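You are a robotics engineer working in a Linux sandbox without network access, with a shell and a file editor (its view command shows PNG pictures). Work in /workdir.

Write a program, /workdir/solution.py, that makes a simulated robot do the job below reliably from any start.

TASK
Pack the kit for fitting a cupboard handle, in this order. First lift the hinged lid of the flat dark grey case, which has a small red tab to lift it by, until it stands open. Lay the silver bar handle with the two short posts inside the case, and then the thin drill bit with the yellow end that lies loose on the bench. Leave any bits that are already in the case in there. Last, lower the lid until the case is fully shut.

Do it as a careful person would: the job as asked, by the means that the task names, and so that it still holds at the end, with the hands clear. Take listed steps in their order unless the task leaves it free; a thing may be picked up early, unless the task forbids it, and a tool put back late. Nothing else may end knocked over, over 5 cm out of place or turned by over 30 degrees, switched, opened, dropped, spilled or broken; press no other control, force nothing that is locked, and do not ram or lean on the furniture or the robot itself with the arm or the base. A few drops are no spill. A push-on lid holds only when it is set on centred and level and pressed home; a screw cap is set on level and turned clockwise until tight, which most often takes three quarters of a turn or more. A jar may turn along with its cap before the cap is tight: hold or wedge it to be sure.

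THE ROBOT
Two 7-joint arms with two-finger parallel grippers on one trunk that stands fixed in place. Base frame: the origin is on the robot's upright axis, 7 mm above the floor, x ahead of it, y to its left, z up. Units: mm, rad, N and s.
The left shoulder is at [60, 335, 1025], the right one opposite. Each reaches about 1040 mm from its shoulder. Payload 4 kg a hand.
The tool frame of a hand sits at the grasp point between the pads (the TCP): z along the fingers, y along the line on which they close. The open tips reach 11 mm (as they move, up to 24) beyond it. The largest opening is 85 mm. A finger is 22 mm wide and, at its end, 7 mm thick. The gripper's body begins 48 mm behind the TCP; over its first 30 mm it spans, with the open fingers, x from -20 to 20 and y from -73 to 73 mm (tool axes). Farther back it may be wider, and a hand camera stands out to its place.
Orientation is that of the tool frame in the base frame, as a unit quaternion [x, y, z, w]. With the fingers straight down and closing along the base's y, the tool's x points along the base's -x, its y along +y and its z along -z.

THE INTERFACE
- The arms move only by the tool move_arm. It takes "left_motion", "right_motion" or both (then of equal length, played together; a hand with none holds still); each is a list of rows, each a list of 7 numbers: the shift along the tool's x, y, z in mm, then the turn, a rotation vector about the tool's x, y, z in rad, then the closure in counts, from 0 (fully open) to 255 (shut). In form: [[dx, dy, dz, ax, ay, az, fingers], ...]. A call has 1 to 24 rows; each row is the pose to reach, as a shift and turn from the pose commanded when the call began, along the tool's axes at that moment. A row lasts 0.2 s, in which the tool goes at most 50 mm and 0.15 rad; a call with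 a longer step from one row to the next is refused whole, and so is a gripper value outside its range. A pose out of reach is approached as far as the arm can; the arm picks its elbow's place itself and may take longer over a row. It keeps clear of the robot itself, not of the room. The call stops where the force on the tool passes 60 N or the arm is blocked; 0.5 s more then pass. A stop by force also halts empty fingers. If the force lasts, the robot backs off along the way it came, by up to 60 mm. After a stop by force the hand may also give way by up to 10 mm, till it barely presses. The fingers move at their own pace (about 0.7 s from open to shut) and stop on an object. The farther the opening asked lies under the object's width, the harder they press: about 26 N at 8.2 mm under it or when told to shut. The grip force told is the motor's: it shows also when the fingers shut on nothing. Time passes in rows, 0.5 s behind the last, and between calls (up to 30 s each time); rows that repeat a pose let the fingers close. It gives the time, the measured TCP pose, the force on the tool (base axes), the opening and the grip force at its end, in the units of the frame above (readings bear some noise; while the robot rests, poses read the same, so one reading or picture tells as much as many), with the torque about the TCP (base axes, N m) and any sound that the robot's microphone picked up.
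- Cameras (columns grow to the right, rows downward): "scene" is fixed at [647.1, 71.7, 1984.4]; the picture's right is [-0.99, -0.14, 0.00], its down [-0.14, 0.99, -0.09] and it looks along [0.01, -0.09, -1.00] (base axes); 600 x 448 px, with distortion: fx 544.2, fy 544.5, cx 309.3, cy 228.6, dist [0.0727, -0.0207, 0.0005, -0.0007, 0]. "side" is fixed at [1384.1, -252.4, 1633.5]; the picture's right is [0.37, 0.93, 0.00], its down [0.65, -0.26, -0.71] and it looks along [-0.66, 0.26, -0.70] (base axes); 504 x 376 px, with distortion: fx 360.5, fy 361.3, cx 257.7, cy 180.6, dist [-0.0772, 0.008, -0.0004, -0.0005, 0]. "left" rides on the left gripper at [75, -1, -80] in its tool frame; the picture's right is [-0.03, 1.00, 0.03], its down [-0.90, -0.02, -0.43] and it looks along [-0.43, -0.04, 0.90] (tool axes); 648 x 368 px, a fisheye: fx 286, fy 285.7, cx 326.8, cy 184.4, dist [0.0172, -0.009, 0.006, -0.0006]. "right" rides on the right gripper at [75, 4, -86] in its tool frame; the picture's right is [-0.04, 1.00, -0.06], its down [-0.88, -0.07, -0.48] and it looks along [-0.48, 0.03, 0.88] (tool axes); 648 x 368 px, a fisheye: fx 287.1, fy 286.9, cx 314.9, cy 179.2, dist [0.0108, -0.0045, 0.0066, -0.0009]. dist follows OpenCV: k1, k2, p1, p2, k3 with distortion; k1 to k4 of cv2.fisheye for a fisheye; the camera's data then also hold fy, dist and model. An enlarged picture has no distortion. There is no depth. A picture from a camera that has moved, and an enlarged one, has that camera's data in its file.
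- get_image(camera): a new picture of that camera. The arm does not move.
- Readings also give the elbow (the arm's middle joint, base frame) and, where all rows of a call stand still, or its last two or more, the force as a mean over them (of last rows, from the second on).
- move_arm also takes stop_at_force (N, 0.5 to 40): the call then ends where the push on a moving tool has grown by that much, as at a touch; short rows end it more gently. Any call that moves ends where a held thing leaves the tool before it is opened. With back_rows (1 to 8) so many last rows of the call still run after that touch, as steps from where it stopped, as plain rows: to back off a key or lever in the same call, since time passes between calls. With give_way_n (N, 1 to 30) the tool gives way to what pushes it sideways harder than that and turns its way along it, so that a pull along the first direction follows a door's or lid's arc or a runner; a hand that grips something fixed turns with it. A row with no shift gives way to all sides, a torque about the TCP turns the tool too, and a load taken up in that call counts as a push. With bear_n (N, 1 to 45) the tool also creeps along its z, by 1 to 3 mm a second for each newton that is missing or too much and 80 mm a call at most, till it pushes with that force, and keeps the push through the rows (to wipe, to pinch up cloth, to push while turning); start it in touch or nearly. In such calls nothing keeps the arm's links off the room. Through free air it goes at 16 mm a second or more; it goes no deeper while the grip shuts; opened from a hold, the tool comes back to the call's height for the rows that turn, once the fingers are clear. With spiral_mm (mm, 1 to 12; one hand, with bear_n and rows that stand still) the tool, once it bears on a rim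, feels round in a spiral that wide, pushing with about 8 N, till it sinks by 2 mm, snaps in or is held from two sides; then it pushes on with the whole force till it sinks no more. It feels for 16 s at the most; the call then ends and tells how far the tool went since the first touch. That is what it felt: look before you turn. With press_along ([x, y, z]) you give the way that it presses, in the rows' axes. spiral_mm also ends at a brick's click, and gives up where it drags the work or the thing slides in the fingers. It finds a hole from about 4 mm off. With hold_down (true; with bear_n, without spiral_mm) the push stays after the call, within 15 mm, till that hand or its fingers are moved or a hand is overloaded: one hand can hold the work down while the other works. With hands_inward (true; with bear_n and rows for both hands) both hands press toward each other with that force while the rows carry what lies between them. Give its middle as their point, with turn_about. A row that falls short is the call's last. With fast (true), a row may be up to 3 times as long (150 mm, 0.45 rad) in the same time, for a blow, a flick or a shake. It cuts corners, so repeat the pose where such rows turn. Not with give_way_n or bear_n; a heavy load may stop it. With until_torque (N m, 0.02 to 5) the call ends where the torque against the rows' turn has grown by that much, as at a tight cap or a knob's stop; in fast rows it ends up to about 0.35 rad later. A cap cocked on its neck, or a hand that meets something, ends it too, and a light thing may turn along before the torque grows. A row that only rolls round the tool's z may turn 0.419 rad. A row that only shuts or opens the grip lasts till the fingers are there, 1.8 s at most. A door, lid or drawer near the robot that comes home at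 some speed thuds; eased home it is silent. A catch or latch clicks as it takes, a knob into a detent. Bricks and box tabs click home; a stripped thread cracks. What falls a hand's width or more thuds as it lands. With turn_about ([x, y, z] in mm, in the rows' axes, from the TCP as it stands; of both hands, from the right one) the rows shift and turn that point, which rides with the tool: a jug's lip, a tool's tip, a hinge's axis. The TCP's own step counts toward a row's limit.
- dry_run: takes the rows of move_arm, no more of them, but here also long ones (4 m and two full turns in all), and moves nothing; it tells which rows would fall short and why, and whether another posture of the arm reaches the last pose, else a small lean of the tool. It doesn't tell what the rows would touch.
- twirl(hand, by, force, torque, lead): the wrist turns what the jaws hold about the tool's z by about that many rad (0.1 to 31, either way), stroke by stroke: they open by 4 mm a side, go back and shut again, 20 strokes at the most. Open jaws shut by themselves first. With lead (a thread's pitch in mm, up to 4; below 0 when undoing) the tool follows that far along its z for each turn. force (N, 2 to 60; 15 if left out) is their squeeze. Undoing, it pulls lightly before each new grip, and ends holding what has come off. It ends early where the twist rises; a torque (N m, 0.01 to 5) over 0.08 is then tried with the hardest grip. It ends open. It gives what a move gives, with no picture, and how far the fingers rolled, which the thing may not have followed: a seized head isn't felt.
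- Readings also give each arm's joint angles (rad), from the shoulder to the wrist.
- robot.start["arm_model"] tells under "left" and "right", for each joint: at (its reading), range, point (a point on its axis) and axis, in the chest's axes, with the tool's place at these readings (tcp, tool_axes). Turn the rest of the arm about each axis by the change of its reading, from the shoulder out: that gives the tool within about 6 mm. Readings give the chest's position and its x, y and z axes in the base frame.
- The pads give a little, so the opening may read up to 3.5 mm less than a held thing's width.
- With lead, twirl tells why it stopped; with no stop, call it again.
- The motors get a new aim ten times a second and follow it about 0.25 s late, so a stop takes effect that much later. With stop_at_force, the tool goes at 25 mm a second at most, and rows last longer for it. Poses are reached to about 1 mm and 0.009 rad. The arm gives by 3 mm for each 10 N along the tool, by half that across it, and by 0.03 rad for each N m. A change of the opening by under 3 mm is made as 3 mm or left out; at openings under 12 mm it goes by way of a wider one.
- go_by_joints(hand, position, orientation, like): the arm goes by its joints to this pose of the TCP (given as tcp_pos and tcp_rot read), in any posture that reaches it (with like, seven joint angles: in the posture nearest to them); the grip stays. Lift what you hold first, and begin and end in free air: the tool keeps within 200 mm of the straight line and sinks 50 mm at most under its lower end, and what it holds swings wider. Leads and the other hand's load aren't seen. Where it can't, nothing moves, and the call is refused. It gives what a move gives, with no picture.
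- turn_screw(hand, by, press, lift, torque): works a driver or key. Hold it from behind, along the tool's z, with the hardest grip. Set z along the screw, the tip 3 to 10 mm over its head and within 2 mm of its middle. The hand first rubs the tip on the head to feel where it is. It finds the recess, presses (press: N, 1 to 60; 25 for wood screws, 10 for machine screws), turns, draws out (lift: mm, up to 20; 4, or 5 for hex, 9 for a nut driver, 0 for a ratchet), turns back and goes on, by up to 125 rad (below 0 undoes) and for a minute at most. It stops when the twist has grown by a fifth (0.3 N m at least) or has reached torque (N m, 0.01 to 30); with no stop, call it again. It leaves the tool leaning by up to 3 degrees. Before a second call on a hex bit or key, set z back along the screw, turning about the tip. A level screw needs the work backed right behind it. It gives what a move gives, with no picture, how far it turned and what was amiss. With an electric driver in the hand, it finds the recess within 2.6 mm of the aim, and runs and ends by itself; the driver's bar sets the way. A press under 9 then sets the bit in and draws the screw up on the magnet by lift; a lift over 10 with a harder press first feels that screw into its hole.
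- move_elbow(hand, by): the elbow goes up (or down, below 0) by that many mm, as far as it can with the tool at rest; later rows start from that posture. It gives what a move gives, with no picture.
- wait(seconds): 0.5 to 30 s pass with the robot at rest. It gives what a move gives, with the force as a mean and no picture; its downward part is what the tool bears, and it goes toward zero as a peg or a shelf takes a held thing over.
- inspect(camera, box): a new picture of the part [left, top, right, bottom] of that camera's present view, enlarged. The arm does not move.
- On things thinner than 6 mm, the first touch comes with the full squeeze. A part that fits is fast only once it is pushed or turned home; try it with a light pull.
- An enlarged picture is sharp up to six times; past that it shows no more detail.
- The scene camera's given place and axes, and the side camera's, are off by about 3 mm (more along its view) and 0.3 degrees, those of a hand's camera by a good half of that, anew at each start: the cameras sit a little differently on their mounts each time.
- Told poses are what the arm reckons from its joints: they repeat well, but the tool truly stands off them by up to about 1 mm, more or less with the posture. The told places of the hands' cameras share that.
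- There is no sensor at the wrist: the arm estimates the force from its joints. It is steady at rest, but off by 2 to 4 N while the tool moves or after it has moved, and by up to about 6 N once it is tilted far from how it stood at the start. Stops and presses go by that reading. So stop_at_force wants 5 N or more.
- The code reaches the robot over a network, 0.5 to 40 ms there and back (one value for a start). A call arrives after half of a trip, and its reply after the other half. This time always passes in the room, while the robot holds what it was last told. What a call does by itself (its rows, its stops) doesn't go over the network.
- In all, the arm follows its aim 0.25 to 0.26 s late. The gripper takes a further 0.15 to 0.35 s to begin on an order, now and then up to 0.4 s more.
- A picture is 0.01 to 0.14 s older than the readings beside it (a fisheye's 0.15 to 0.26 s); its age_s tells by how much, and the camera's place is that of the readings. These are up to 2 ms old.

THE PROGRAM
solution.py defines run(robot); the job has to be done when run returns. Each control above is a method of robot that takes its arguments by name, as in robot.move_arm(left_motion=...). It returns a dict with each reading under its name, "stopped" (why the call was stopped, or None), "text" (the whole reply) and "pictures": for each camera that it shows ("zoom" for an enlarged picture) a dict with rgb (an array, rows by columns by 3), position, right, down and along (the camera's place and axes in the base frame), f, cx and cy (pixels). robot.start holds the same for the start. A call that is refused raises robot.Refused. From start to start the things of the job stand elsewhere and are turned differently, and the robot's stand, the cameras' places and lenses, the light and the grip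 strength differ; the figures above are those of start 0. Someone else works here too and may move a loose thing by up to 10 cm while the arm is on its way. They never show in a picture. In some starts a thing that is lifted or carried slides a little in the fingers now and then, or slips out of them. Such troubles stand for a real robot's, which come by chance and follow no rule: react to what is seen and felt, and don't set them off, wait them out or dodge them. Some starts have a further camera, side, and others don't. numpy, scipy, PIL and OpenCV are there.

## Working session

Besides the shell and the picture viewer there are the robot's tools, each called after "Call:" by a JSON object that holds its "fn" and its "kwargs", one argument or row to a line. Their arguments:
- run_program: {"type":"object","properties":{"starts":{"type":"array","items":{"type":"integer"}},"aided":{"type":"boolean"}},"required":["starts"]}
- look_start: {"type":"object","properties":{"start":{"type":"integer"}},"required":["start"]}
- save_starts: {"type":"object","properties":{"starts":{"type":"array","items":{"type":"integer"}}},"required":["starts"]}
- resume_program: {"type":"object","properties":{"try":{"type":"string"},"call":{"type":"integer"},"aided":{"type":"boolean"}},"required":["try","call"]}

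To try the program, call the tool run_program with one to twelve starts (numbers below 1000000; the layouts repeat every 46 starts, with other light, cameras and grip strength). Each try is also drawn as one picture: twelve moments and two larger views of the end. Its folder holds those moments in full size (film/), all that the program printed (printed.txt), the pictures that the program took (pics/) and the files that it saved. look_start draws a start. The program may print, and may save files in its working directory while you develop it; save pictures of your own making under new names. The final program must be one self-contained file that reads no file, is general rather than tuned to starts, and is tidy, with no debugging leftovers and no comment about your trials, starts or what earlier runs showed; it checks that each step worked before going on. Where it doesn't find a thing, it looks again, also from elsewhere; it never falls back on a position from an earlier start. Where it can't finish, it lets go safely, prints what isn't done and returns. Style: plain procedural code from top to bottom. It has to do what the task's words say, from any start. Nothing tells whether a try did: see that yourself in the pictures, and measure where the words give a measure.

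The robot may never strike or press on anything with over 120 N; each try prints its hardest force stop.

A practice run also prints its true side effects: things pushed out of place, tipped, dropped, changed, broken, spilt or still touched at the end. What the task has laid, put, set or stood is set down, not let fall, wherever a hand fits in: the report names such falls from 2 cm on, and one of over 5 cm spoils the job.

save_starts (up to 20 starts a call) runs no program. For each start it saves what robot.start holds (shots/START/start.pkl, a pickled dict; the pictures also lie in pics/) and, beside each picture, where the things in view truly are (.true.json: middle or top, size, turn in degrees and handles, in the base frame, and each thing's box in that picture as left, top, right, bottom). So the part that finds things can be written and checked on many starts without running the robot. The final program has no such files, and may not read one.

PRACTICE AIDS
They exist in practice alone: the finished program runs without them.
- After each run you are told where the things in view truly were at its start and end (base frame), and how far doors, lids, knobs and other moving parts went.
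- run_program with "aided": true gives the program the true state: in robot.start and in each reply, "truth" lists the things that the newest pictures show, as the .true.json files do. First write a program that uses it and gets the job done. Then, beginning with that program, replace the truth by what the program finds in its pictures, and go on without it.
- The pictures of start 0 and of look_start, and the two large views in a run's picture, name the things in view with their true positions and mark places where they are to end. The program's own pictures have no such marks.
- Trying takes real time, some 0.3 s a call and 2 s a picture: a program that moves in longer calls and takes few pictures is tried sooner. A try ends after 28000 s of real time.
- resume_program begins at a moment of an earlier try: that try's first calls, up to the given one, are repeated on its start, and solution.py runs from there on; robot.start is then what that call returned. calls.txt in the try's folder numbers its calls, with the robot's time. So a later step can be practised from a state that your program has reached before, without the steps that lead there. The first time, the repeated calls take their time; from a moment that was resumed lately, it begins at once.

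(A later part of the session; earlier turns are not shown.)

```bash
cd /workdir; cat src/a_head.py src/b_see.py src/c_map.py src/g_move.py
```

```text
"""Pack the cupboard handle kit: open the case, lay in the bar handle and then the drill bit, and shut the case.

The case is loose, so one hand holds it down while the other lifts the lid off its catch. Where the hands can't both
reach it, it is slid nearer by its tab and put back afterwards. The dict `job` holds what is known so far; see run().
Lengths are in mm, angles in rad and forces in N.
"""
import cv2
import numpy as np
from scipy import ndimage
from scipy.spatial.transform import Rotation

UP = np.array([0.0, 0.0, 1.0])
HANDS = ("left", "right")
OTHER = {"left": "right", "right": "left"}

# A pose on the bench is (x, y, bench height, yaw). The case's own x runs from its middle to its tab.
CASE_FRONT, CASE_END, CASE_RIM, CASE_TOP = 80.0, 130.0, 36.0, 44.0
CASE_INSIDE, CASE_FLOOR = np.array([72.0, 122.0]), 4.0
TAB_LENGTH, TAB_WIDTH = 20.0, 50.0
TAB_BOX = np.array([[CASE_FRONT, -TAB_WIDTH / 2, CASE_RIM], [CASE_FRONT + TAB_LENGTH, TAB_WIDTH / 2, CASE_TOP]])
HINGE = np.array([-CASE_FRONT - 1, 0.0, CASE_TOP])
LID_STEEP, LID_OPEN = np.radians([80, 100])


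# ---------------------------------------------------------------- geometry

def unit(v):
    return v / np.linalg.norm(v, axis=-1, keepdims=True)


def wrap(angle):
    return (angle + np.pi) % (2 * np.pi) - np.pi


def spin(axis, angle):
    """Rotation matrices about the coordinate axis 0, 1 or 2, one for each angle."""
    i, j = (axis + 1) % 3, (axis + 2) % 3
    m = np.zeros(np.shape(angle) + (3, 3))
    m[..., axis, axis] = 1
    m[..., i, i] = m[..., j, j] = np.cos(angle)
    m[..., j, i] = np.sin(angle)
    m[..., i, j] = -np.sin(angle)
    return m


def apply(matrix, vector):
    return np.einsum("...ij,...j->...i", matrix, np.asarray(vector, float))


def to_base(pose, points):
    return pose[..., :3] + apply(spin(2, pose[..., 3]), points)


def to_own(pose, points):
    return apply(spin(2, -pose[..., 3]), points - pose[..., :3])


def lid_point(point, angle):
    """Where a point of the shut lid is, in the case's frame, once the lid has turned by this angle."""
    return HINGE + apply(spin(1, -np.asarray(angle)), point - HINGE)


def pose_distance(a, b):
    """The distance between two poses, in which a turn counts by the way that it moves the ends of a thing."""
    return np.linalg.norm(np.r_[(a - b)[:2], 150 * wrap(a[3] - b[3])])


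def combinations(*choices):
    """One row for each way to pick one value from each of the choices."""
    return np.stack(np.meshgrid(*choices, indexing="ij"), -1).reshape(-1, len(choices)).astype(float)


# ---------------------------------------------------------------- seeing

def project(picture, points):
    """The column and row at which points of the base frame show in a picture."""
    d = points - np.asarray(picture["position"])
    x, y, z = d @ picture["right"], d @ picture["down"], d @ picture["along"]
    k = list(picture.get("dist", [])) + [0.0] * 5
    if picture.get("model") == "fisheye":
        r = np.hypot(x, y) + 1e-9
        t = np.minimum(np.arctan2(r, z), 1.5)
        gain = t * (1 + k[0] * t**2 + k[1] * t**4 + k[2] * t**6 + k[3] * t**8) / r
        a, b = x * gain, y * gain
    else:
        z = np.maximum(z, 0.75 * np.hypot(x, y) + 1e-6)
        x, y = x / z, y / z
        rr = x * x + y * y
        gain = 1 + k[0] * rr + k[1] * rr**2 + k[4] * rr**3
        a = x * gain + 2 * k[2] * x * y + k[3] * (rr + 2 * x * x)
        b = y * gain + 2 * k[3] * x * y + k[2] * (rr + 2 * y * y)
    return np.stack([picture["cx"] + picture["f"] * a, picture["cy"] + picture.get("fy", picture["f"]) * b], -1)


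def sample(picture, layer, points):
    """The values of a one-channel image at the places where these points show; NaN outside."""
    uv = project(picture, points)
    return ndimage.map_coordinates(layer, [uv[..., 1], uv[..., 0]], order=1, cval=np.nan)


def redness(rgb):
    return (rgb[..., 0] - 2 * rgb[..., 1] + rgb[..., 2]) / (rgb.mean(-1) + 30)


def box_outline(low, high, counts):
    """Points round a box that spans these x and y, with their outward directions; counts for -x, +x, -y, +y."""
    points, outward = [], []
    for side, count in enumerate(counts):
        axis, end = divmod(side, 2)
        for t in (np.arange(count) + 1) / (count + 1):
            share = np.where(np.arange(2) == axis, end, t)
            points.append(np.r_[low + share * np.subtract(high, low), 0])
            outward.append(np.eye(3)[axis] * (2 * end - 1))
    return np.array(points), np.array(outward)


def outline_contrast(picture, layer, poses, low, high, counts, angle, width):
    """For each pose, how much higher a layer is inside a box's outline than outside; the box turns with the lid."""
    points, outward = box_outline(low[:2], high[:2], counts)
    eye = lid_point(to_own(poses, picture["position"]), -angle)[:, None]
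    at_root = (points[:, 0] == CASE_FRONT) & (abs(points[:, 1]) < TAB_WIDTH * 0.8)
    wall_shows = (((eye - points) * outward).sum(-1) > 0) & ~at_root
    edge = points + np.where(wall_shows == (eye[..., 2] > high[2]), low[2], high[2])[..., None] * UP
    inner, outer = (sample(picture, layer, to_base(poses[:, None], lid_point(edge + by * outward, angle)))
                    for by in (-width, width))
    return np.tanh(np.nan_to_num(inner - outer))[:, ~at_root | (low[2] > 0)].mean(1)


def case_contrast(picture, poses, lid, width):
    """For each pose, how well dark lies inside the case's outline and red inside the tab's (each up to 1)."""
    per_mm = picture["f"] / np.linalg.norm(poses[0, :3] - picture["position"])
    width = max(width, 1.2 / per_mm)
    rgb = cv2.GaussianBlur(picture["rgb"].astype(np.float32), (0, 0), 0.5 * width * per_mm)
    dark, red = (rgb[..., 2] - 2 * rgb[..., 0]) / 130, redness(rgb) / 0.45
    body = ([-CASE_FRONT, -CASE_END, 0], [CASE_FRONT, CASE_END, CASE_RIM if lid else CASE_TOP])
    tab = outline_contrast(picture, red, poses, *TAB_BOX, (7, 7, 7, 7), lid, width)
    if lid:
        edge_on = np.sort(lid_point(TAB_BOX, np.pi / 2), 0)
        tab = np.maximum(tab, outline_contrast(picture, red, poses, *edge_on, (7, 7, 2, 2), lid - np.pi / 2, width))
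    return np.array([outline_contrast(picture, dark, poses, *body, (0 if lid else 12, 20, 8, 8), 0.0, width), tab])


def fit_case(pictures, pose, lid, widths, free_height=False):
    """Slide the outline to its best match, from coarse to fine; an open lid's tab doesn't count."""
    random = np.random.default_rng(0)
    ray = pose[:3] - pictures[0]["position"]
    for width in widths:
        for spread in (width, 0.5 * width, 0.25 * width):
            shifts = random.normal(size=(120, 4)) * spread * [1, 1, 0, 0.008]
            shifts[:, :3] += random.normal(size=(120, 1)) * spread * 2 * free_height * ray / ray[2]
            poses = pose + np.vstack([np.zeros(4), shifts, -shifts])
            score = sum([1, lid == 0] @ case_contrast(p, poses, lid, width) for p in pictures)
            pose = poses[np.argsort(-score)[:6]].mean(0)
    return pose


def case_match(picture, pose, lid=0.0):
    """How well the case's body and its tab show at this pose."""
    return case_contrast(picture, pose[None], lid, 5)[:, 0]


def measure_lid(picture, pose):
    """The angle of the raised lid at which its tab shows best."""
    return max(np.radians(np.arange(70, 103)), key=lambda angle: case_contrast(picture, pose[None], angle, 4)[1, 0])


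def search_case(picture, heights, yaws, lid):
    """Try every red patch as the tab of a lid at about this angle; gives (match, pose, lid angle) where it fits."""
    red = redness(cv2.GaussianBlur(picture["rgb"].astype(np.float32), (0, 0), 1))
    tab = lid_point(TAB_BOX.mean(0), lid)
    spots = combinations(np.arange(1300, 100, -4), np.arange(-1200, 1200, 4), [np.median(heights) + tab[2]])
    level = np.nan_to_num(sample(picture, red, spots)).reshape(300, 600)
    level = ndimage.gaussian_filter(level, 2.5) - ndimage.gaussian_filter(level, 9)
    peaks = np.flatnonzero((level == ndimage.maximum_filter(level, 15)) & (level > 0.05))
    camera = np.asarray(picture["position"])
    found = []
    for peak in peaks[np.argsort(-level.flat[peaks])][:6]:
        poses = combinations([0], [0], heights, yaws)
        ray = spots[peak] - camera
        tabs = camera + ray * (poses[:, 2:3] + tab[2] - camera[2]) / ray[2]
        poses[:, :2] = (tabs - to_base(poses, tab))[:, :2]
        score = case_contrast(picture, poses, lid, 9)
        if score[0].max() > 0.2:
            pose = fit_case([picture], poses[score.sum(0).argmax()], lid, (8, 4), len(heights) > 1)
            angle = lid and measure_lid(picture, pose)
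            found.append((case_match(picture, pose, angle).min(), pose, angle))
    return [entry for entry in found if entry[0] > 0.3]

# ---------------------------------------------------------------- maps of the bench, seen from above

CELL, MAP_CORNER, MAP_SHAPE = 5.0, np.array([0.0, -1300.0]), (280, 520)


def map_points(height):
    cells = np.stack(np.indices(MAP_SHAPE), -1) * CELL + MAP_CORNER
    return np.dstack([cells, np.full(MAP_SHAPE, height)])


def read_map(layer, points):
    cell = np.clip(np.rint((points[..., :2] - MAP_CORNER) / CELL).astype(int), 0, np.subtract(MAP_SHAPE, 1))
    return layer[cell[..., 0], cell[..., 1]]


def box_distance(points, low, high):
    gap = np.maximum(np.subtract(low, points), np.subtract(points, high))
    return np.linalg.norm(np.maximum(gap, 0), axis=-1) + np.minimum(gap.max(-1), 0)


def off_case(case, points):
    return box_distance(to_own(case, points)[..., :2], [-CASE_FRONT, -CASE_END], [CASE_FRONT, CASE_END])


def top_view(picture, points):
    uv = project(picture, points).astype(np.float32)
    return cv2.remap(picture["rgb"], uv, None, cv2.INTER_LINEAR)


def bare_bench(pictures, case):
    """Two maps on which the cameras agree: the bench top, and its part that bears nothing but the case."""
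    points = map_points(case[2])
    away = off_case(case, points)
    strange, edge, count = np.zeros((3,) + MAP_SHAPE)
    for picture in pictures:
        rgb = cv2.GaussianBlur(top_view(picture, points).astype(np.float32), (0, 0), 0.8) + 10
        tone = np.log(np.dstack([rgb.sum(-1), rgb[..., 0] / rgb[..., 1], rgb[..., 0] / rgb[..., 2]]))
        tone /= [0.2, 0.07, 0.17]
        ring = tone[(away > 30) & (away < 220) & (rgb.sum(-1) > 250)]
        if len(ring) < 300:
            continue
        wood = np.median(ring[ring[:, 0] >= np.percentile(ring[:, 0], 25)], 0)
        grain = np.cov(ring[np.linalg.norm(ring - wood, axis=1) < 1.3].T)
        lit = ndimage.binary_erosion(tone[..., 0] > wood[0] - 5.5, iterations=4)
        tone = (tone - wood) @ np.linalg.cholesky(np.linalg.inv(np.eye(3) + 12 * grain))
        ray = picture["position"] - points
        shows = lit & (np.minimum(away, off_case(case, points + ray * CASE_TOP / ray[..., 2:])) > 24)
        strange += shows * np.minimum(np.linalg.norm(tone, axis=-1), 2.2)
        edge += shows * np.minimum(np.linalg.norm(np.dstack(np.gradient(tone, axis=(0, 1))), axis=-1), 0.5)
        count += shows
    parts, _ = ndimage.label(ndimage.binary_opening((strange < count) & (edge < 0.24 * count), np.ones((4, 4))))
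    bare = parts == np.bincount(parts[(parts > 0) & (away < 200)]).argmax()
    top = np.zeros(MAP_SHAPE, np.uint8)
    cv2.fillConvexPoly(top, cv2.convexHull(np.argwhere(bare)[:, ::-1].astype(np.int32)), 1)
    at_tab = np.linalg.norm(points - to_base(case, [CASE_FRONT, 0, 0]), axis=-1) < 60
    at_case = at_tab | (away < np.where(count > 0, 28, 80))
    covered = ndimage.binary_opening((strange >= 1.3 * count) & ~at_case, np.ones((3, 3)))
    return top > 0, (top > 0) & ~covered


# ---------------------------------------------------------------- moving

def call(job, control, **arguments):
    """Use a control of the robot, keep its readings and listen for the catch."""
    reply = getattr(job["robot"], control)(**arguments)
    job["reading"].update(reply)
    job["latched"] |= "click" in reply["text"]
    return reply


def photo(job, camera):
    return call(job, "get_image", camera=camera)["pictures"][camera]


def close_up(job, camera, point, reach):
    """An enlarged picture from a fixed camera of what lies round a point."""
    picture = job["fixed cameras"][camera]
    corners = project(picture, point + combinations([-reach, reach], [-reach, reach], [0]))
    box = np.clip([corners.min(0), corners.max(0)], 0, picture["rgb"].shape[1::-1])
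    if (box[1] - box[0]).min() < 20:
        return photo(job, camera)
    return call(job, "inspect", camera=camera, box=box.ravel().astype(int).tolist())["pictures"]["zoom"]


def reading(job, hand, name):
    return np.array(job["reading"][f"{hand}_{name}"], float)


def tool_now(job, hand):
    return tool_pose(Rotation.from_quat(reading(job, hand, "tcp_rot")).as_matrix(), reading(job, hand, "tcp_pos"))


def posture_now(job, hand):
    return JOINT_SIGNS[hand] * reading(job, hand, "joint angles")


def motion_row(job, hand, start, tool):
    change = np.linalg.inv(start) @ tool
    closure = round(3 * (85 - job["opening"][hand]))
    return np.r_[change[:3, 3], Rotation.from_matrix(change[:3, :3]).as_rotvec(), closure].tolist()


def move(job, hand, tools, step=25.0, **options):
    """Move in straight lines through these tool poses; False if the robot stopped or fell short on the way."""
    path = [tool_now(job, hand)]
    for tool in tools:
        last = path[-1]
        shift, turn = tool[:3, 3] - last[:3, 3], Rotation.from_matrix(last[:3, :3].T @ tool[:3, :3]).as_rotvec()
        count = int(max(np.linalg.norm(shift), 220 * np.linalg.norm(turn)) / step) + 1
        path += [tool_pose(last[:3, :3] @ Rotation.from_rotvec(turn * t).as_matrix(), last[:3, 3] + shift * t)
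                 for t in np.linspace(0, 1, count + 1)[1:]]
    for first in range(1, len(path), 24):
        stage = path[first:first + 24]
        rows = [motion_row(job, hand, path[first - 1], tool) for tool in stage]
        if "bear_n" in options:
            options["press_along"] = (-UP @ path[first - 1][:3, :3]).tolist()
        stopped = call(job, "move_arm", **{f"{hand}_motion": rows}, **options)["stopped"]
        if stopped or tool_distance(tool_now(job, hand), stage[-1]) > 25:
            return False
    return True


def nudge(job, shifts, count=1):
    """Shift the aims of one hand or both, together."""
    motions = {}
    for hand, shift in shifts.items():
        tool = tool_now(job, hand)
        motions[f"{hand}_motion"] = [motion_row(job, hand, tool, shifted(tool, shift * t))
                                     for t in np.linspace(0, 1, count + 1)[1:]]
    return not call(job, "move_arm", **motions)["stopped"]


def grip(job, hand, opening):
    """Ask for an opening; gives the one that the fingers reached."""
    if opening != job["opening"][hand]:
        job["opening"][hand] = opening
        nudge(job, {hand: np.zeros(3)})
    return reading(job, hand, "opening")


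def swing_joints(job, hand, goal, splits=3):
    """Go to a posture by the joints, in shorter stages where the robot refuses a long one."""
    tool = arm_places(hand, goal)[2]
    try:
        return not call(job, "go_by_joints", hand=hand, position=tool[:3, 3].tolist(),
                        orientation=Rotation.from_matrix(tool[:3, :3]).as_quat().tolist(),
                        like=(JOINT_SIGNS[hand] * goal).tolist())["stopped"]
    except job["robot"].Refused:
        if not splits:
            return move(job, hand, [tool])
    middle = (posture_now(job, hand) + goal) / 2
    return swing_joints(job, hand, middle, splits - 1) and swing_joints(job, hand, goal, splits - 1)


def fly(job, hand, goal):
    """Take an empty hand through free air to a posture, raising the arm as far as that needs."""
    start = posture_now(job, hand)
    other = arm_balls(OTHER[hand], posture_now(job, OTHER[hand]), 60)
    opening = job["opening"][hand]
    routes = []
    for first, last in combinations([0, 0.15, 0.35, 0.6], [0, 0.15, 0.35, 0.6]):
        raised = [q - by * np.eye(7)[1] for q, by in ((start, first), (goal, last)) if by and q[1] - by > -0.3]
        stops = [start, *raised, goal]
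        path = np.vstack([np.linspace(a, b, 25) for a, b in zip(stops, stops[1:])])
        tools = arm_places(hand, path)[2]
        tips = np.stack([tools @ [0, s * (opening / 2 + 5), 10, 1] for s in (-1, 1)], 1) * [1, 1, 1, 16]
        balls = np.concatenate([arm_balls(hand, path, opening), tips], 1)
        gap = np.min([case_gap(balls, job["case"], job["lid"]), bench_gap(job, balls), ball_gap(balls, other)], 0)
        from_ends = np.linalg.norm(tools[:, None, :3, 3] - tools[[0, -1], :3, 3], axis=-1)
        wanted = np.minimum((gap[[0, -1]] - 5 + 0.1 * from_ends).min(1), 40)
        routes.append({"cost": max((wanted - gap).max(), 0) + 3 * len(raised) + 5 * (first + last), "stops": stops[1:]})
    return all(swing_joints(job, hand, stop) for stop in cheapest(routes)["stops"])


def draw_elbow_in(job, hand):
    """Lean the upper arm inward before the shoulder turns far, or the elbow would sweep the room beside the robot."""
    posture = posture_now(job, hand)
    turn = job["rest"][hand] - posture[0]
    if abs(turn) > 0.6:
        lean = 0.15 * OUTWARD[hand] * np.sign(turn)
        swing_joints(job, hand, np.array([posture[0], lean, turn, 1.45, 0, 1.65, posture[6]]))


def park(job, hand):
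    """Fold an arm up beside its shoulder, clear of the work."""
    if hand in job["out"]:
        go = fly if "to clutter" in job else swing_joints
        go(job, hand, rest_posture(job, hand))
        job["out"].discard(hand)


def reach_out(job, hand, tool, opening, alone=True):
    if alone:
        park(job, OTHER[hand])
    job["out"].add(hand)
    arrived = fly(job, hand, posture_for(hand, tool))
    grip(job, hand, opening)
    return arrived


def touch_down(job, hand, tool, above, below):
    """Lower the tool onto something near this pose; gives how far over the pose it touched, or None."""
    if not move(job, hand, [shifted(tool, above * UP)], step=15):
        return None
    move(job, hand, [shifted(tool, -below * UP)], step=3, stop_at_force=7)
    return tool_now(job, hand)[2, 3] - tool[2, 3] if job["reading"]["stopped"] else None


def lower_load(job, hand):
    """Lower what a hand holds until it rests on whatever lies below."""
    tool = tool_now(job, hand)
    move(job, hand, [shifted(tool, (job["case"][2] + 15 - tool[2, 3]) * UP)], step=3, stop_at_force=7)
```

```bash
cd /workdir; cat src/f_plan.py; cat dev/tail.py
```

```text
# ---------------------------------------------------------------- planning
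# A grasp is a tool pose in the frame of the thing that it takes. A plan is a dict with a cost, or None.

PINCH = np.array([CASE_FRONT + 7, 0.0, CASE_RIM])
LAST_PITCHES = np.radians([-23, -28, -34, -42])
CLUTTER_HEIGHT = 45.0
LEAST_ROOM, GOOD_ROOM = 9.0, 24.0
DRAWING_COST = 8.0
STANDOFF = 70.0
CARRY_HEIGHT = 52.0
LIKELY_SPOTS = {"handle": [(43, -10, 90)], "bit": [(0, 96, -90), (45, 90, 180)]}


def case_gap(balls, case, lid_angle):
    """How far these balls keep from the case and its lid."""
    own = to_own(case[..., None, :], balls[..., :3])
    base = box_distance(own, [-CASE_FRONT, -CASE_END, -50], [CASE_FRONT, CASE_END, CASE_RIM])
    own = lid_point(own, -np.asarray(lid_angle)[..., None])
    lid = box_distance(own, [-CASE_FRONT, -CASE_END, CASE_RIM], [CASE_FRONT, CASE_END, CASE_TOP])
    tab = box_distance(own, [0, -TAB_WIDTH / 2, CASE_RIM], [CASE_FRONT + TAB_LENGTH, TAB_WIDTH / 2, CASE_TOP])
    return (np.min([base, lid, tab], 0) - balls[..., 3]).min(-1)


def arm_gap(job, hand, tools, opening):
    """How far an arm with these tool poses keeps from the case, its lid and the other arm at rest."""
    balls = arm_balls(hand, posture_for(hand, tools), opening)
    resting = arm_balls(OTHER[hand], rest_posture(job, OTHER[hand]), 85)
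    return np.minimum(case_gap(balls, job["case"], job["lid"]), ball_gap(balls, resting) - 20)


def bench_gap(job, balls):
    """How far these balls keep from the bench and from what lies about on it."""
    height = balls[..., 2] - job["case"][2]
    tools = np.hypot(read_map(job["to clutter"], balls), np.maximum(height - CLUTTER_HEIGHT, 0))
    kit = np.hypot(read_map(job["to kit"], balls), np.maximum(height - 16, 0))
    return (np.min([height, tools, kit], 0) - balls[..., 3]).min(-1)


def tab_grasp(pitch, skew, flip):
    """Pinching the shut tab by its sides; a pitch below 0 leans the hand over the lid."""
    level = spin(1, np.pi + pitch)
    outward, inward = -level[..., 0], level[..., 2]
    depth = np.where(pitch < 0, inward @ [TAB_LENGTH, 0, CASE_RIM - CASE_TOP] + 3, 0)
    root = [CASE_FRONT, 0, 0] + np.where(pitch < 0, CASE_TOP, CASE_RIM - 3)[..., None] * UP
    tips = root + (FINGER_HALF_WIDTH + 2) * outward + (depth + TAB_WIDTH / 2 * abs(np.sin(skew)))[..., None] * inward
    rotation = level @ spin(0, skew) @ spin(2, flip)
    grip_line = 10 + TAB_WIDTH / 2 * abs(np.sin(skew))[..., None]
    return tool_pose(rotation, tips - grip_line * inward - (tip_reach(TAB_WIDTH) - grip_line) * rotation[..., 2])


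def swung(grasp, lid_angle, last_pitch):
    """The grasp on the tab at another angle of the lid.

    The tab pivots between the pads only until the lid is steep; after that their friction would drag the case along.
    """
    pivot = LID_OPEN + last_pitch - np.arctan2(-grasp[..., 0, 2], -grasp[..., 2, 2])
    turn = spin(1, pivot * np.minimum(lid_angle / LID_STEEP, 1) - lid_angle)
    return tool_pose(turn @ grasp[..., :3, :3], lid_point(PINCH, lid_angle) + apply(turn, grasp[..., :3, 3] - PINCH))


def brace_grasp(bearing):
    """Shut fingertips against the front wall, under the tab and between the fingers that pinch it."""
    rotation = spin(2, bearing) @ spin(1, np.radians(180 + 62))
    top_corner = apply(rotation, [FINGER_HALF_WIDTH, 0, tip_reach(0)])
    aside = np.sin(bearing)[..., None]
    return tool_pose(rotation, [CASE_FRONT, 0, 26] - top_corner + abs(aside) * [7, 0, 0] - aside * [0, 20, 0])


def approach_ease(job, hand, tool):
    return np.minimum(ease(job, hand, tool), ease(job, hand, drawn_back(tool, STANDOFF)))


def way_ease(job, hand, tools):
    """The least ease along ways of tool poses; below 0 where a joint would have to pass through its end."""
    jumps = abs(np.diff(posture_for(hand, tools), axis=-2)).max((-1, -2), initial=0)
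    return np.where(jumps < 1, ease(job, hand, tools).min(-1), -1)


def strain(room):
    """A cost that grows as the room to a limit shrinks, and is endless beyond it."""
    return np.where(room > 0, 4 * np.maximum(0.25 - room, 0), np.inf)


def lid_options(job, hand, cases):
    """For each pose of the case: the ways to pinch the tab and to brace the wall, and what each costs."""
    angles = np.radians(combinations([-5, -15, -25, -35, -45], [-15, 0, 15], [0, 180]))
    bearings = np.radians(np.arange(-20, 21, 10))
    pinches, braces = tab_grasp(*angles.T), brace_grasp(bearings)
    pinch_cost = strain(approach_ease(job, hand, tool_at(cases[:, None], pinches)))
    lift = spare_lift(hand, tool_at(cases[:, None], pinches))
    pinch_cost += 8 * (angles[:, 0] + 0.4)**2 + 4 * abs(angles[:, 1]) + (job["catch force"] / np.maximum(lift, 1))**4
    pinch_cost[ease(job, hand, tool_at(cases[:, None], swung(pinches, LID_OPEN, LAST_PITCHES[0]))) < 0] = np.inf
    brace_cost = 2 * abs(bearings) + 5 * bearings**2
    for back in (0, 50):
        tool = tool_at(cases[:, None], shifted(braces, [back, 0, 0]))
        clear = bench_gap(job, hand_balls(tool, 0)) > 2
        brace_cost = brace_cost + strain(np.where(clear, ease(job, OTHER[hand], tool), -1)) / 2
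    return pinches, pinch_cost, braces, brace_cost


def plan_lid(job, case):
    """Which hand lifts the tab and how, while the other holds the case down against its catch."""
    plans = []
    lid_angles = np.linspace(0, LID_OPEN, 11)
    for hand in HANDS:
        pinches, pinch_cost, braces, brace_cost = lid_options(job, hand, case[None])
        if np.isinf(brace_cost).all():
            continue
        helper = arm_balls(OTHER[hand], posture_for(OTHER[hand], tool_at(case, braces)), 0)
        for i in np.flatnonzero(np.isfinite(pinch_cost[0])):
            apart = ball_gap(arm_balls(hand, posture_for(hand, tool_at(case, pinches[i])), TAB_WIDTH), helper)
            pair_cost = brace_cost[0] + strain((apart - 6) / 100)
            arcs = tool_at(case, swung(pinches[i], lid_angles, LAST_PITCHES[:, None]))
            room = np.minimum(way_ease(job, hand, arcs), ease(job, hand, drawn_back(arcs[:, -1], 45)))
            clear = case_gap(hand_balls(arcs, TAB_WIDTH), case, lid_angles).min(1) > 3
            arc_cost = strain(np.where(clear, room, -1)) + 10 * (LAST_PITCHES - LAST_PITCHES[-1])**2
            plans.append({"cost": pinch_cost[0, i] + pair_cost.min() + arc_cost.min(), "hand": hand,
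                          "pinch": pinches[i], "brace": braces[pair_cost.argmin()],
                          "last pitch": LAST_PITCHES[arc_cost.argmin()]})
    return cheapest(plans)


def cheapest(plans):
    return min((p for p in plans if p and np.isfinite(p["cost"])), key=lambda p: p["cost"], default=None)


def pick_options(job, hand, name):
    """The grasps with which this hand reaches a slim thing that lies along its own x, and what each costs."""
    pose = job["kit"][name]
    pitch, skew, flip = np.radians(combinations(np.arange(-50, 51, 10), [-8, 0, 8], [0, 180])).T
    rotation = spin(0, skew) @ spin(1, np.pi + pitch) @ spin(2, flip)
    tips = np.column_stack([-7 * np.clip(2 * pitch, -1, 1), 0 * pitch,
                            FINGER_HALF_WIDTH * abs(np.sin(pitch)) + 14 * abs(np.sin(skew))])
    grasps = tool_pose(rotation, grip_point(job, name) + tips - tip_reach(0) * rotation[..., 2])
    tools = tool_at(pose, grasps)
    room = np.minimum(approach_ease(job, hand, tools), ease(job, hand, shifted(tools, CARRY_HEIGHT * UP)))
    balls = hand_balls(grasps, 40)
    cost = strain(np.where((balls[..., 2] - balls[..., 3]).min(1) > 12, room, -1)) + pitch**2 + 5 * abs(skew)
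    return grasps[np.isfinite(cost)], cost[np.isfinite(cost)]


def packing_cost(job, cases):
    """For each pose of the case, how hard it is to bring the loose things into it."""
    total = np.zeros(len(cases))
    for name, pose in job["kit"].items():
        best = np.full(len(cases), np.inf)
        for hand in HANDS:
            grasps, cost = pick_options(job, hand, name)
            if not len(grasps):
                continue
            free = case_gap(hand_balls(tool_at(pose, grasps), 45), cases[:, None], LID_OPEN) > 15
            for x, y, degrees in LIKELY_SPOTS[name]:
                inside = tool_at(np.array([x, y, CASE_FLOOR, np.radians(degrees)]), grasps)
                fits = case_gap(hand_balls(inside, 20), np.zeros(4), LID_OPEN) > -8
                room = ease(job, hand, shifted(tool_at(cases[:, None], inside), CARRY_HEIGHT * UP)) - 0.05
                best = np.minimum(best, (cost + strain(np.where(free & fits, room, -1))).min(1))
        behind_lid = to_own(cases, pose[:3])[:, 0] < -CASE_FRONT
        total += np.minimum(best, DRAWING_COST) + 2 * behind_lid
    return total


def standing_room(job, cases):
    """How far (mm) the case keeps from the things on the bench and from its edge, which only the ends may overhang."""
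    spots = combinations(np.linspace(-CASE_FRONT, CASE_FRONT, 6), np.linspace(-CASE_END, CASE_END, 9), [0])
    spots = np.vstack([spots, combinations([CASE_FRONT + 25], [-35, 0, 35], [0])])
    to_things = read_map(np.minimum(job["to clutter"], job["to kit"]), to_base(cases[..., None, :], spots))
    to_edge = read_map(job["to edge"], to_base(cases[..., None, :], spots.clip(-CASE_FRONT - 15, CASE_FRONT + 15)))
    return np.minimum(to_things, to_edge).min(-1)


def tightness(room):
    """The cost of coming nearer to other things than is comfortable."""
    return 0.4 * np.maximum(GOOD_ROOM - room, 0)


def ways_between(start, goal, reach):
    """Ways of two straight legs, turning either way round, the shortest first; and their lengths."""
    detours = np.random.default_rng(0).uniform([-reach, -reach, 0, -0.5], [reach, reach, 0, 0.5], (50, 4))
    detours[0] = 0
    turn = wrap(goal[3] - start[3])
    ways = []
    for whole in (turn, turn - np.copysign(2 * np.pi, turn)):
        end = np.r_[goal[:3], start[3] + whole]
        middles = (start + end) / 2 + detours * [1, 1, 1, whole]
        ways.append(np.concatenate([np.linspace(start, middles, 12, False), np.linspace(middles, end, 13)]))
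    ways = np.concatenate(ways, 1).swapaxes(0, 1)
    lengths = np.linalg.norm(np.diff(ways, axis=1) * [1, 1, 1, 150], axis=-1).sum(1)
    return ways[np.argsort(lengths)], np.sort(lengths)


def plan_slide(job, way):
    """One grasp on the tab that holds while the shut case slides through these poses."""
    pitch, skew, flip = np.radians(combinations(np.arange(-40, 21, 10), [-15, -8, 0, 8, 15], [0, 180])).T
    grasps = tab_grasp(pitch, skew, flip)
    tools = tool_at(way, grasps[:, None])
    clear = case_gap(hand_balls(grasps, 70), np.zeros(4), 0.0) > 0
    plans = []
    for hand in HANDS:
        room = np.minimum(way_ease(job, hand, tools), approach_ease(job, hand, tools[:, [0, -1]]).min(1))
        cost = strain(np.where(clear, room, -1)) + 2 * (pitch + 0.15)**2 + 5 * abs(skew)
        plans.append({"cost": cost.min(), "hand": hand, "pinch": grasps[cost.argmin()], "way": way})
    return cheapest(plans)


def plan_way(job, start, goal):
    """A way for the case that touches nothing, with a grasp that lasts along it."""
    ways, lengths = ways_between(start, goal, 120)
    at_ends = standing_room(job, np.array([start, goal]))[:, None]
    from_ends = np.linalg.norm((ways[:, None] - ways[:, [0, -1], None]) * [1, 1, 1, 150], axis=-1)
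    wanted, room = np.minimum((at_ends + 0.1 * from_ends).min(1), GOOD_ROOM), standing_room(job, ways)
    short = np.maximum(wanted - room, 0).max(1)
    costs = np.where((room < wanted / 4).any(1), np.inf, lengths / 200 + 0.15 * short + 0.5 * np.maximum(short - 10, 0))
    for i in np.argsort(costs)[:4]:
        plan = np.isfinite(costs[i]) and plan_slide(job, ways[i])
        if plan:
            return {**plan, "cost": plan["cost"] + costs[i]}
    return None


def work_places(job):
    """Poses of the case on the free bench at which both hands can work on it, the best first."""
    here = job["case"]
    turns = np.radians(np.arange(-180, 180, 12))
    cases = here + combinations(np.arange(-480, 481, 24), np.arange(-600, 601, 24), [0], turns)
    tabs = to_base(cases, PINCH)
    cases = cases[np.all([np.linalg.norm(tabs - SHOULDER[hand], axis=1) < 1000 for hand in HANDS], 0)]
    cases = cases[read_map(job["to edge"], cases) > CASE_FRONT]
    cases = np.vstack([here, cases[standing_room(job, cases) > LEAST_ROOM]])
    costs = []
    for hand in HANDS:
        _, pinch_cost, _, brace_cost = lid_options(job, hand, cases)
        costs.append(pinch_cost.min(1) + brace_cost.min(1))
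    cost = np.min(costs, 0)
    cases, cost = cases[np.isfinite(cost)], cost[np.isfinite(cost)]
    travel = np.linalg.norm((cases - here) * [1, 1, 1, 150], axis=1)
    packing = packing_cost(job, cases) + (travel > 0) * tightness(standing_room(job, cases))
    bound = cost + packing + travel / 200 + (travel > 0)
    return [(cases[i], packing[i], bound[i]) for i in np.argsort(bound)]


def plan_work_place(job):
    """Where to work on the case, and how to slide it there unless it can stay."""
    best = None
    for case, packing, bound in work_places(job)[:150]:
        if best and best["cost"] < bound + 0.3:
            break
        lid = plan_lid(job, case)
        move = lid and ({"cost": -1} if (case == job["case"]).all() else plan_way(job, job["case"], case))
        if move:
            best = cheapest([best, {**move, "cost": move["cost"] + 1 + lid["cost"] + packing}])
    return best


def plan_press(job, points):
    """Shut fingertips on each of these points in turn, leaning no more than the reach needs."""
    lean, flip = np.radians(combinations(np.arange(0, 51, 5), [0, 90, -90])).T
    plans = []
    for hand in HANDS:
        toward = SHOULDER[hand] - points[0]
        rotation = spin(2, np.arctan2(toward[1], toward[0])) @ spin(1, np.pi + lean) @ spin(2, flip)
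        corner = np.column_stack([-FINGER_HALF_WIDTH * np.cos(flip), 7 * np.sin(flip), 0 * flip]) * (lean > 0)[:, None]
        tools = tool_pose(rotation, points[:, None] - apply(rotation, corner + [0, 0, tip_reach(0)]))
        room = np.minimum(approach_ease(job, hand, tools), ease(job, hand, shifted(tools, 40 * UP))).min(0)
        clear = arm_gap(job, hand, tools, 0).min(0) > (6 if job["lid"] else 0)
        cost = strain(np.where(clear, room, -1)) + lean + abs(flip)
        plans.append({"cost": cost.min(), "hand": hand, "tools": tools[:, cost.argmin()]})
    return cheapest(plans)


def plan_topple(job, pose, lean):
    """Fingertips that draw down the top of a raised post, this far (mm) beside the bar, away from the case's walls."""
    tops = [np.array([x, lean, POSTS[0][1][1] + 4]) for x in (-63, 63)]
    strokes = [to_base(pose, top + np.linspace([0, y / 8, 0], [0, y, 0], 6)) for top in tops for y in (-38, 38)]
    room = [abs(off_case(job["case"], stroke) + 4) for stroke in strokes]
    plans = [(plan_press(job, stroke), gap) for stroke, gap in zip(strokes, room) if gap.min() > 12]
    return cheapest([{**plan, "cost": plan["cost"] + 20 / gap.min()} for plan, gap in plans if plan])


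def plan_view(job, point, distance, along, hands=HANDS):
    """A tool pose from which the hand's camera looks down on a point, its wide side along this yaw."""
    lean, roll = np.radians(combinations(np.arange(0, 61, 10), np.arange(-150, 151, 30))).T
    plans = []
    for hand in hands:
        toward = SHOULDER[hand] - point
        rotation = spin(2, np.arctan2(toward[1], toward[0])) @ spin(1, np.pi + lean) @ spin(2, roll)
        tools = tool_pose(rotation, point - apply(rotation, [10, 0, distance]))
        sight = apply(rotation, unit(np.array([-65, 0, distance + 80])))
        clear = arm_gap(job, hand, tools, 85) > 25
        askew = abs(rotation[..., 1] @ [-np.sin(along), np.cos(along), 0])
        cost = strain(np.where(clear, ease(job, hand, tools), -1)) + 3 * np.arccos(-sight[:, 2]) + askew
        plans.append({"cost": cost.min() + (hand not in job["out"]), "hand": hand, "tool": tools[cost.argmin()]})
    return cheapest(plans)


def spots_in_case(job, name):
    """Places for a thing in the case's frame, a few for each yaw, and how much it would meet the contents there."""
    body = footprint(name)
    beside = THINGS[name]["width"] / 2 + np.array([3, 7, 11])
    fingers = combinations([-12, 0, 12], np.r_[-beside, beside], [0])
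    thin = ndimage.gaussian_filter(job["contents"], 1)
    thick = ndimage.gaussian_filter(ndimage.grey_opening(job["contents"], 7)**2, 2.5)
    spots, costs = [], []
    for yaw in np.radians(np.arange(0, 360, 15)):
        poses = combinations(np.arange(-3, 52, 3), np.arange(-100, 101, 4), [CASE_FLOOR], [yaw])
        cost = -0.004 * poses[:, 0]
        for part, thin_cost, thick_cost in ((body, 1, 10), (fingers, 2, 1)):
            points = to_base(poses[:, None], part)[..., :2]
            cells = np.moveaxis((points + CASE_INSIDE) / FINE_CELL, -1, 0)
            on_thin, on_thick = (ndimage.map_coordinates(layer, cells, order=1) for layer in (thin, thick))
            to_wall = (CASE_INSIDE - abs(points)).min((1, 2))
            cost += 5 * on_thin.mean(1) + thin_cost * on_thin.max(1) + thick_cost * on_thick.max(1)
            cost += strain((to_wall - 3.5) / 30)
        for zone in (poses[:, 1] < -40, abs(poses[:, 1]) <= 40, poses[:, 1] > 40):
            for row in (poses[:, 0] < 43, poses[:, 0] > 43):
                best = np.where(zone & row, cost, np.inf)
                if np.isfinite(best.min()):
                    spots.append(poses[best.argmin()])
                    costs.append(best.min())
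    good = np.array(costs) < min(costs) + 2.5
    return np.array(spots)[good], np.array(costs)[good]


def plan_carry(job, name, hand, grasp, goal, detour, rise):
    """A way that keeps over the free bench and clear of the lid, this much over the lowest one that clears the rim."""
    lifted = np.array([job["kit"][name], goal])
    lifted[:, 2] = job["case"][2] + CARRY_HEIGHT
    ways, lengths = ways_between(*lifted, detour)
    ways[:, 1:-1, 2] += rise
    tools = tool_at(ways, grasp)
    load = to_base(ways[:, :, None], footprint(name)[::3] + 8 * UP)
    load = np.concatenate([load, np.full(load.shape[:-1] + (1,), 8.0)], -1)
    arm = arm_balls(hand, posture_for(hand, tools), 20)
    gap = np.minimum(case_gap(arm, job["case"], job["lid"]), 2.5 * case_gap(load, job["case"], job["lid"]))
    room = np.where(gap.min(1) > 0, way_ease(job, hand, tools) + 0.05, -1)
    to_edge, to_things = read_map(job["to edge"], ways), to_others(job, name, ways[..., :3])
    hazard = np.maximum(110 - to_edge, 0) + np.maximum(50 - to_things, 0)
    cost = lengths / 500 + rise / 20 + strain(room) + (np.maximum(30 - gap, 0)**2 / 60 + hazard / 10).mean(1)
    return {"cost": cost.min(), "hand": hand, "grasp": grasp, "way": ways[cost.argmin()]}


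def plan_transfer(job, name, aside=None):
    """Which hand takes a thing, how, and where it lays it: in the case, or else at this place on the bench."""
    pose, case = job["kit"][name], job["case"]
    spots, spot_cost = spots_in_case(job, name)
    goals = np.column_stack([to_base(case, spots[:, :3]), case[3] + spots[:, 3]])
    if aside is not None:
        goals, spot_cost = aside + np.outer([0, np.pi], [0, 0, 0, 1]), np.array([0, 2])
    options = []
    for hand in HANDS:
        for grasp, grasp_cost in zip(*pick_options(job, hand, name)):
            tool = tool_at(pose, grasp)
            if arm_gap(job, hand, np.array([tool, drawn_back(tool, STANDOFF)]), 35).min() < -6:
                continue
            tools = tool_at(goals, grasp)
            gap = arm_gap(job, hand, tools, 20)
            room = np.minimum(approach_ease(job, hand, tools), ease(job, hand, shifted(tools, CARRY_HEIGHT * UP)))
            costs = grasp_cost + spot_cost + strain(room) + strain((gap + 8) / 60)
            options += [(costs[i], hand, grasp, i) for i in np.flatnonzero(np.isfinite(costs))]
    best = None
    for detour, rise in ((200, 0), (400, 0), (200, 190)):
        for cost, hand, grasp, i in sorted(options, key=lambda option: option[0])[:60]:
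            if best and best["cost"] < cost + detour / 130 + rise / 20:
                break
            plan = plan_carry(job, name, hand, grasp, goals[i], detour, rise)
            best = cheapest([best, {**plan, "cost": cost + plan["cost"]}])
    return best


def plan_draw(job, name):
    """Where fingertips can draw a far or hemmed-in thing over free bench, for a hand to take it there."""
    pose = job["case"] if name == "case" else job["kit"][name]
    length, heading = combinations(np.arange(40, 301, 20), np.radians(np.arange(0, 360, 15))).T
    goals = pose + np.column_stack([np.cos(heading), np.sin(heading), 0 * length, 0 * length]) * length[:, None]
    ways = np.linspace(pose, goals, 12, axis=1)
    if name == "case":
        room = standing_room(job, ways)
    else:
        points = to_base(ways[:, :, None], footprint(name))
        room = np.min([to_others(job, name, points), read_map(job["to edge"], points),
                       off_case(job["case"], points) - 20], 0).min(-1)
    plans = []
    for i in np.flatnonzero((room.min(1) >= min(room[0, 0] - 5, LEAST_ROOM)) & (room[:, -1] > LEAST_ROOM)):
        if name == "case":
            later = plan_slide(job, goals[i:i + 1])
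            later = later["cost"] if later else np.inf
            spots = [30 * unit(goals[i, :3] - pose[:3]) + CASE_TOP * UP]
        else:
            later = packing_cost({**job, "kit": {name: goals[i]}}, job["case"][None])[0]
            later += (later >= DRAWING_COST) * np.hypot(*goals[i, :2]) / 100
            middle = 3 * unit(pose[:3] - goals[i, :3]) + THINGS[name]["width"] * UP
            places = [free_grip(job, name)[0], -THINGS[name]["grip range"], THINGS[name]["grip range"]]
            spots = middle + np.outer(places, apply(spin(2, pose[3]), [1, 0, 0]))
        presses = (plan_press(job, ways[i, :, :3] + spot) for spot in spots)
        press = np.isfinite(later) and next(filter(None, presses), None)
        if press:
            tight = tightness(room[i])
            cost = press["cost"] + 2 * later + length[i] * (1 + tight.mean()) / 150 + tight[-1] + tight.max() / 2
            plans.append({**press, "cost": cost, "goal": goals[i]})
    return cheapest(plans)


# ---- development instrumentation
import pickle as _pk, time as _time
np.set_printoptions(precision=1, suppress=True, linewidth=220)
_D = {"n": 0, "truth": {}, "step": "", "calls": 0}
def log(*a):
    if a and a[0] == '=== STEP': _D["step"] = a[1]
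    with open('log.txt', 'a') as f: print(*a, file=f)
def _tcase():
    T = _D["truth"]; C = T.get('bit case'); L = T.get('bit case lid')
    if not C or not L: return None
    c = np.array(C['top']) if 'top' in C else np.array(C['centre']) - [0, 0, 14]; f = c - np.array(L['pivot']); y0 = np.arctan2(f[1], f[0]); y = np.radians(C['yaw'] + 90)
    if abs(wrap(y - y0)) > 1.5: y = wrap(y + np.pi)
    return np.array([c[0], c[1], c[2] - 4, y])
def _tthing(name, things=None):
    things = things or _D["all"]
    if name == 'handle':
        t = [t for t in things if t['name'] == 'bar handle']
        if not t: return None
        t = t[0]; p = np.array([*t['centre'][:2], t['foot_top_z'][0], np.radians(t['yaw'])]); p[:3] = to_base(p, [0, -(t['size'][1] - t['size'][2]) / 2, 0]); return p
    t = [t for t in things if t['name'] == 'drill bit']
    if not t: return None
    c = _tcase()
    t = [t for t in t if all(np.linalg.norm(to_own(c, np.array(t['centre']))[:2] - o) > 6 for o in _D.get('old', []))]
    if not t: return None
    if _D['step'] == 'open': _D['old'] = _D.get('old', []) + [to_own(c, np.array(u['centre']))[:2] for u in t if off_case(c, np.array(u['centre'])) < 0]
    t = max(t, key=lambda t: off_case(c, np.array(t['centre']))); p = np.array([*t['centre'][:2], t['foot_top_z'][0], np.radians(t['yaw'])]); p[:3] = to_base(p, [-43, 0, 0]); return p
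def _take(reply):
    if reply.get('truth') and reply.get('pictures'):
        _D["all"] = reply['truth']; _D["truth"].update({t['name']: t for t in reply['truth']})
_call = call
def call(job, control, **a):
    if not _D["calls"]: _D["t0"] = _time.time()
    _D["calls"] += 1
    hs = [a['hand']] if 'hand' in a else [h for h in HANDS if h + '_motion' in a]
    try: r = _call(job, control, **a)
    except job["robot"].Refused as e:
        log('  REFUSED', control, hs, e); raise
    _take(r)
    notes = [l for l in r['text'].split('\n') if l and not l.startswith(('left_', 'right_', 'chest', 'time', 'left joints', 'right joints'))]
    if r.get('pictures'):
        _D["n"] += 1
        for c, p in r['pictures'].items():
            _pk.dump({'picture': p, 'truth': r.get('truth'), 'step': _D["step"], 'camera': c, 'case': job.get('case'), 'kit': dict(job['kit']), 'lid': job['lid'], 'opening': dict(job['opening'])}, open('view%02d.pkl' % _D["n"], 'wb'))
        T = _D["truth"]; dg = lambda p: None if p is None else (p * [1, 1, 1, 57.3])
        log('  PIC', _D["n"], a['camera'], 'T case', dg(_tcase()), 'lid', T.get('bit case lid', {}).get('now'), 'H', dg(_tthing('handle')), T.get('bar handle', {}).get('foot_top_z'), 'B', dg(_tthing('bit')))
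        if 'to clutter' in job and _D["step"] != 'survey' and not _D.get('maps'):
            _D['maps'] = 1; _pk.dump({k: (job[k].astype(np.float16) if k.startswith('to') else job[k]) for k in ('to clutter', 'to edge', 'sector', 'rest')}, open('maps.pkl', 'wb'))
    for h in hs:
        extra = {k: v for k, v in a.items() if k in ('stop_at_force', 'bear_n')}
        q = posture_now(job, h)
        if control == 'go_by_joints': extra = {'dq': round(float(abs(reading(job, h, 'joint angles') - a['like']).max()), 2)}
        log('  %d %s %s n%d t%.0f' % (_D["calls"], control[:4], h[0], len(a.get(h + '_motion', [])), r['time_s']), reading(job, h, 'tcp_pos'), 'F', reading(job, h, 'force'), 'w', r[h + '_opening'], r[h + '_finger_force'], 'q', q, extra or '', notes or '')
    return r
def _wrapf(name):
    f = globals()[name]
    def g(job, *a, **k):
        t = _time.time(); r = f(job, *a, **k)
        if name.startswith('plan'):
            log(name, [x for x in a if isinstance(x, str)], r and {k: (round(float(v), 2) if np.ndim(v) == 0 and not isinstance(v, str) else v if isinstance(v, str) else (v[-1] * [1, 1, 1, 57.3] if k == 'way' else v * [1, 1, 1, 57.3] if k in ('goal', 'spot') else np.round(np.reshape(v, (-1, 4, 4))[0, :3, 2], 2).tolist())) for k, v in r.items()}, '%.1fs' % (_time.time() - t))
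        else: log(name, [x for x in a if isinstance(x, str)], '->', r if not isinstance(r, dict) else '', 'case', job['case'] * [1, 1, 1, 57.3] if job.get('case') is not None else None, 'real %.0f' % (_time.time() - _D.get('t0', t)))
        return r
    globals()[name] = g
for _n in ('plan_work_place', 'plan_transfer', 'plan_draw', 'check_case', 'feel_height', 'take_shut_tab', 'take_standing_tab', 'carry', 'press_lid', 'slide_case', 'release_catch', 'survey', 'draw_along', 'put_case_back', 'look_into_case', 'look_for_case'): _wrapf(_n)
def _step(name, label):
    f = globals()[name]
    def g(job, *a):
        if label != 'raise': log('=== STEP', label or a[0])
        _pk.dump({'calls': _D['calls'], 'old': _D.get('old'), 'job': {k: (v.astype(np.float16) if k.startswith('to ') else list(v) if k == 'fixed cameras' else v) for k, v in job.items() if k not in ('robot', 'reading')}}, open('state_%s.pkl' % (label or a[0]), 'wb'))
        if _D.get('stop') == (label or a[0]): raise StopIteration
        return f(job, *a)
    globals()[name] = g
for _n, _l in (('survey', 'survey'), ('feel_height', 'feel'), ('open_lid', 'open'), ('pack', ''), ('raise_lid', 'raise'), ('lower_lid', 'shut'), ('put_case_back', 'back')): _step(_n, _l)
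_run = run
def _init(robot):
    _D.clear(); _D.update({"n": 0, "truth": {}, "step": "", "calls": 0, "all": []}); _take(robot.start)
def run(robot):
    _init(robot); _run(robot)
```

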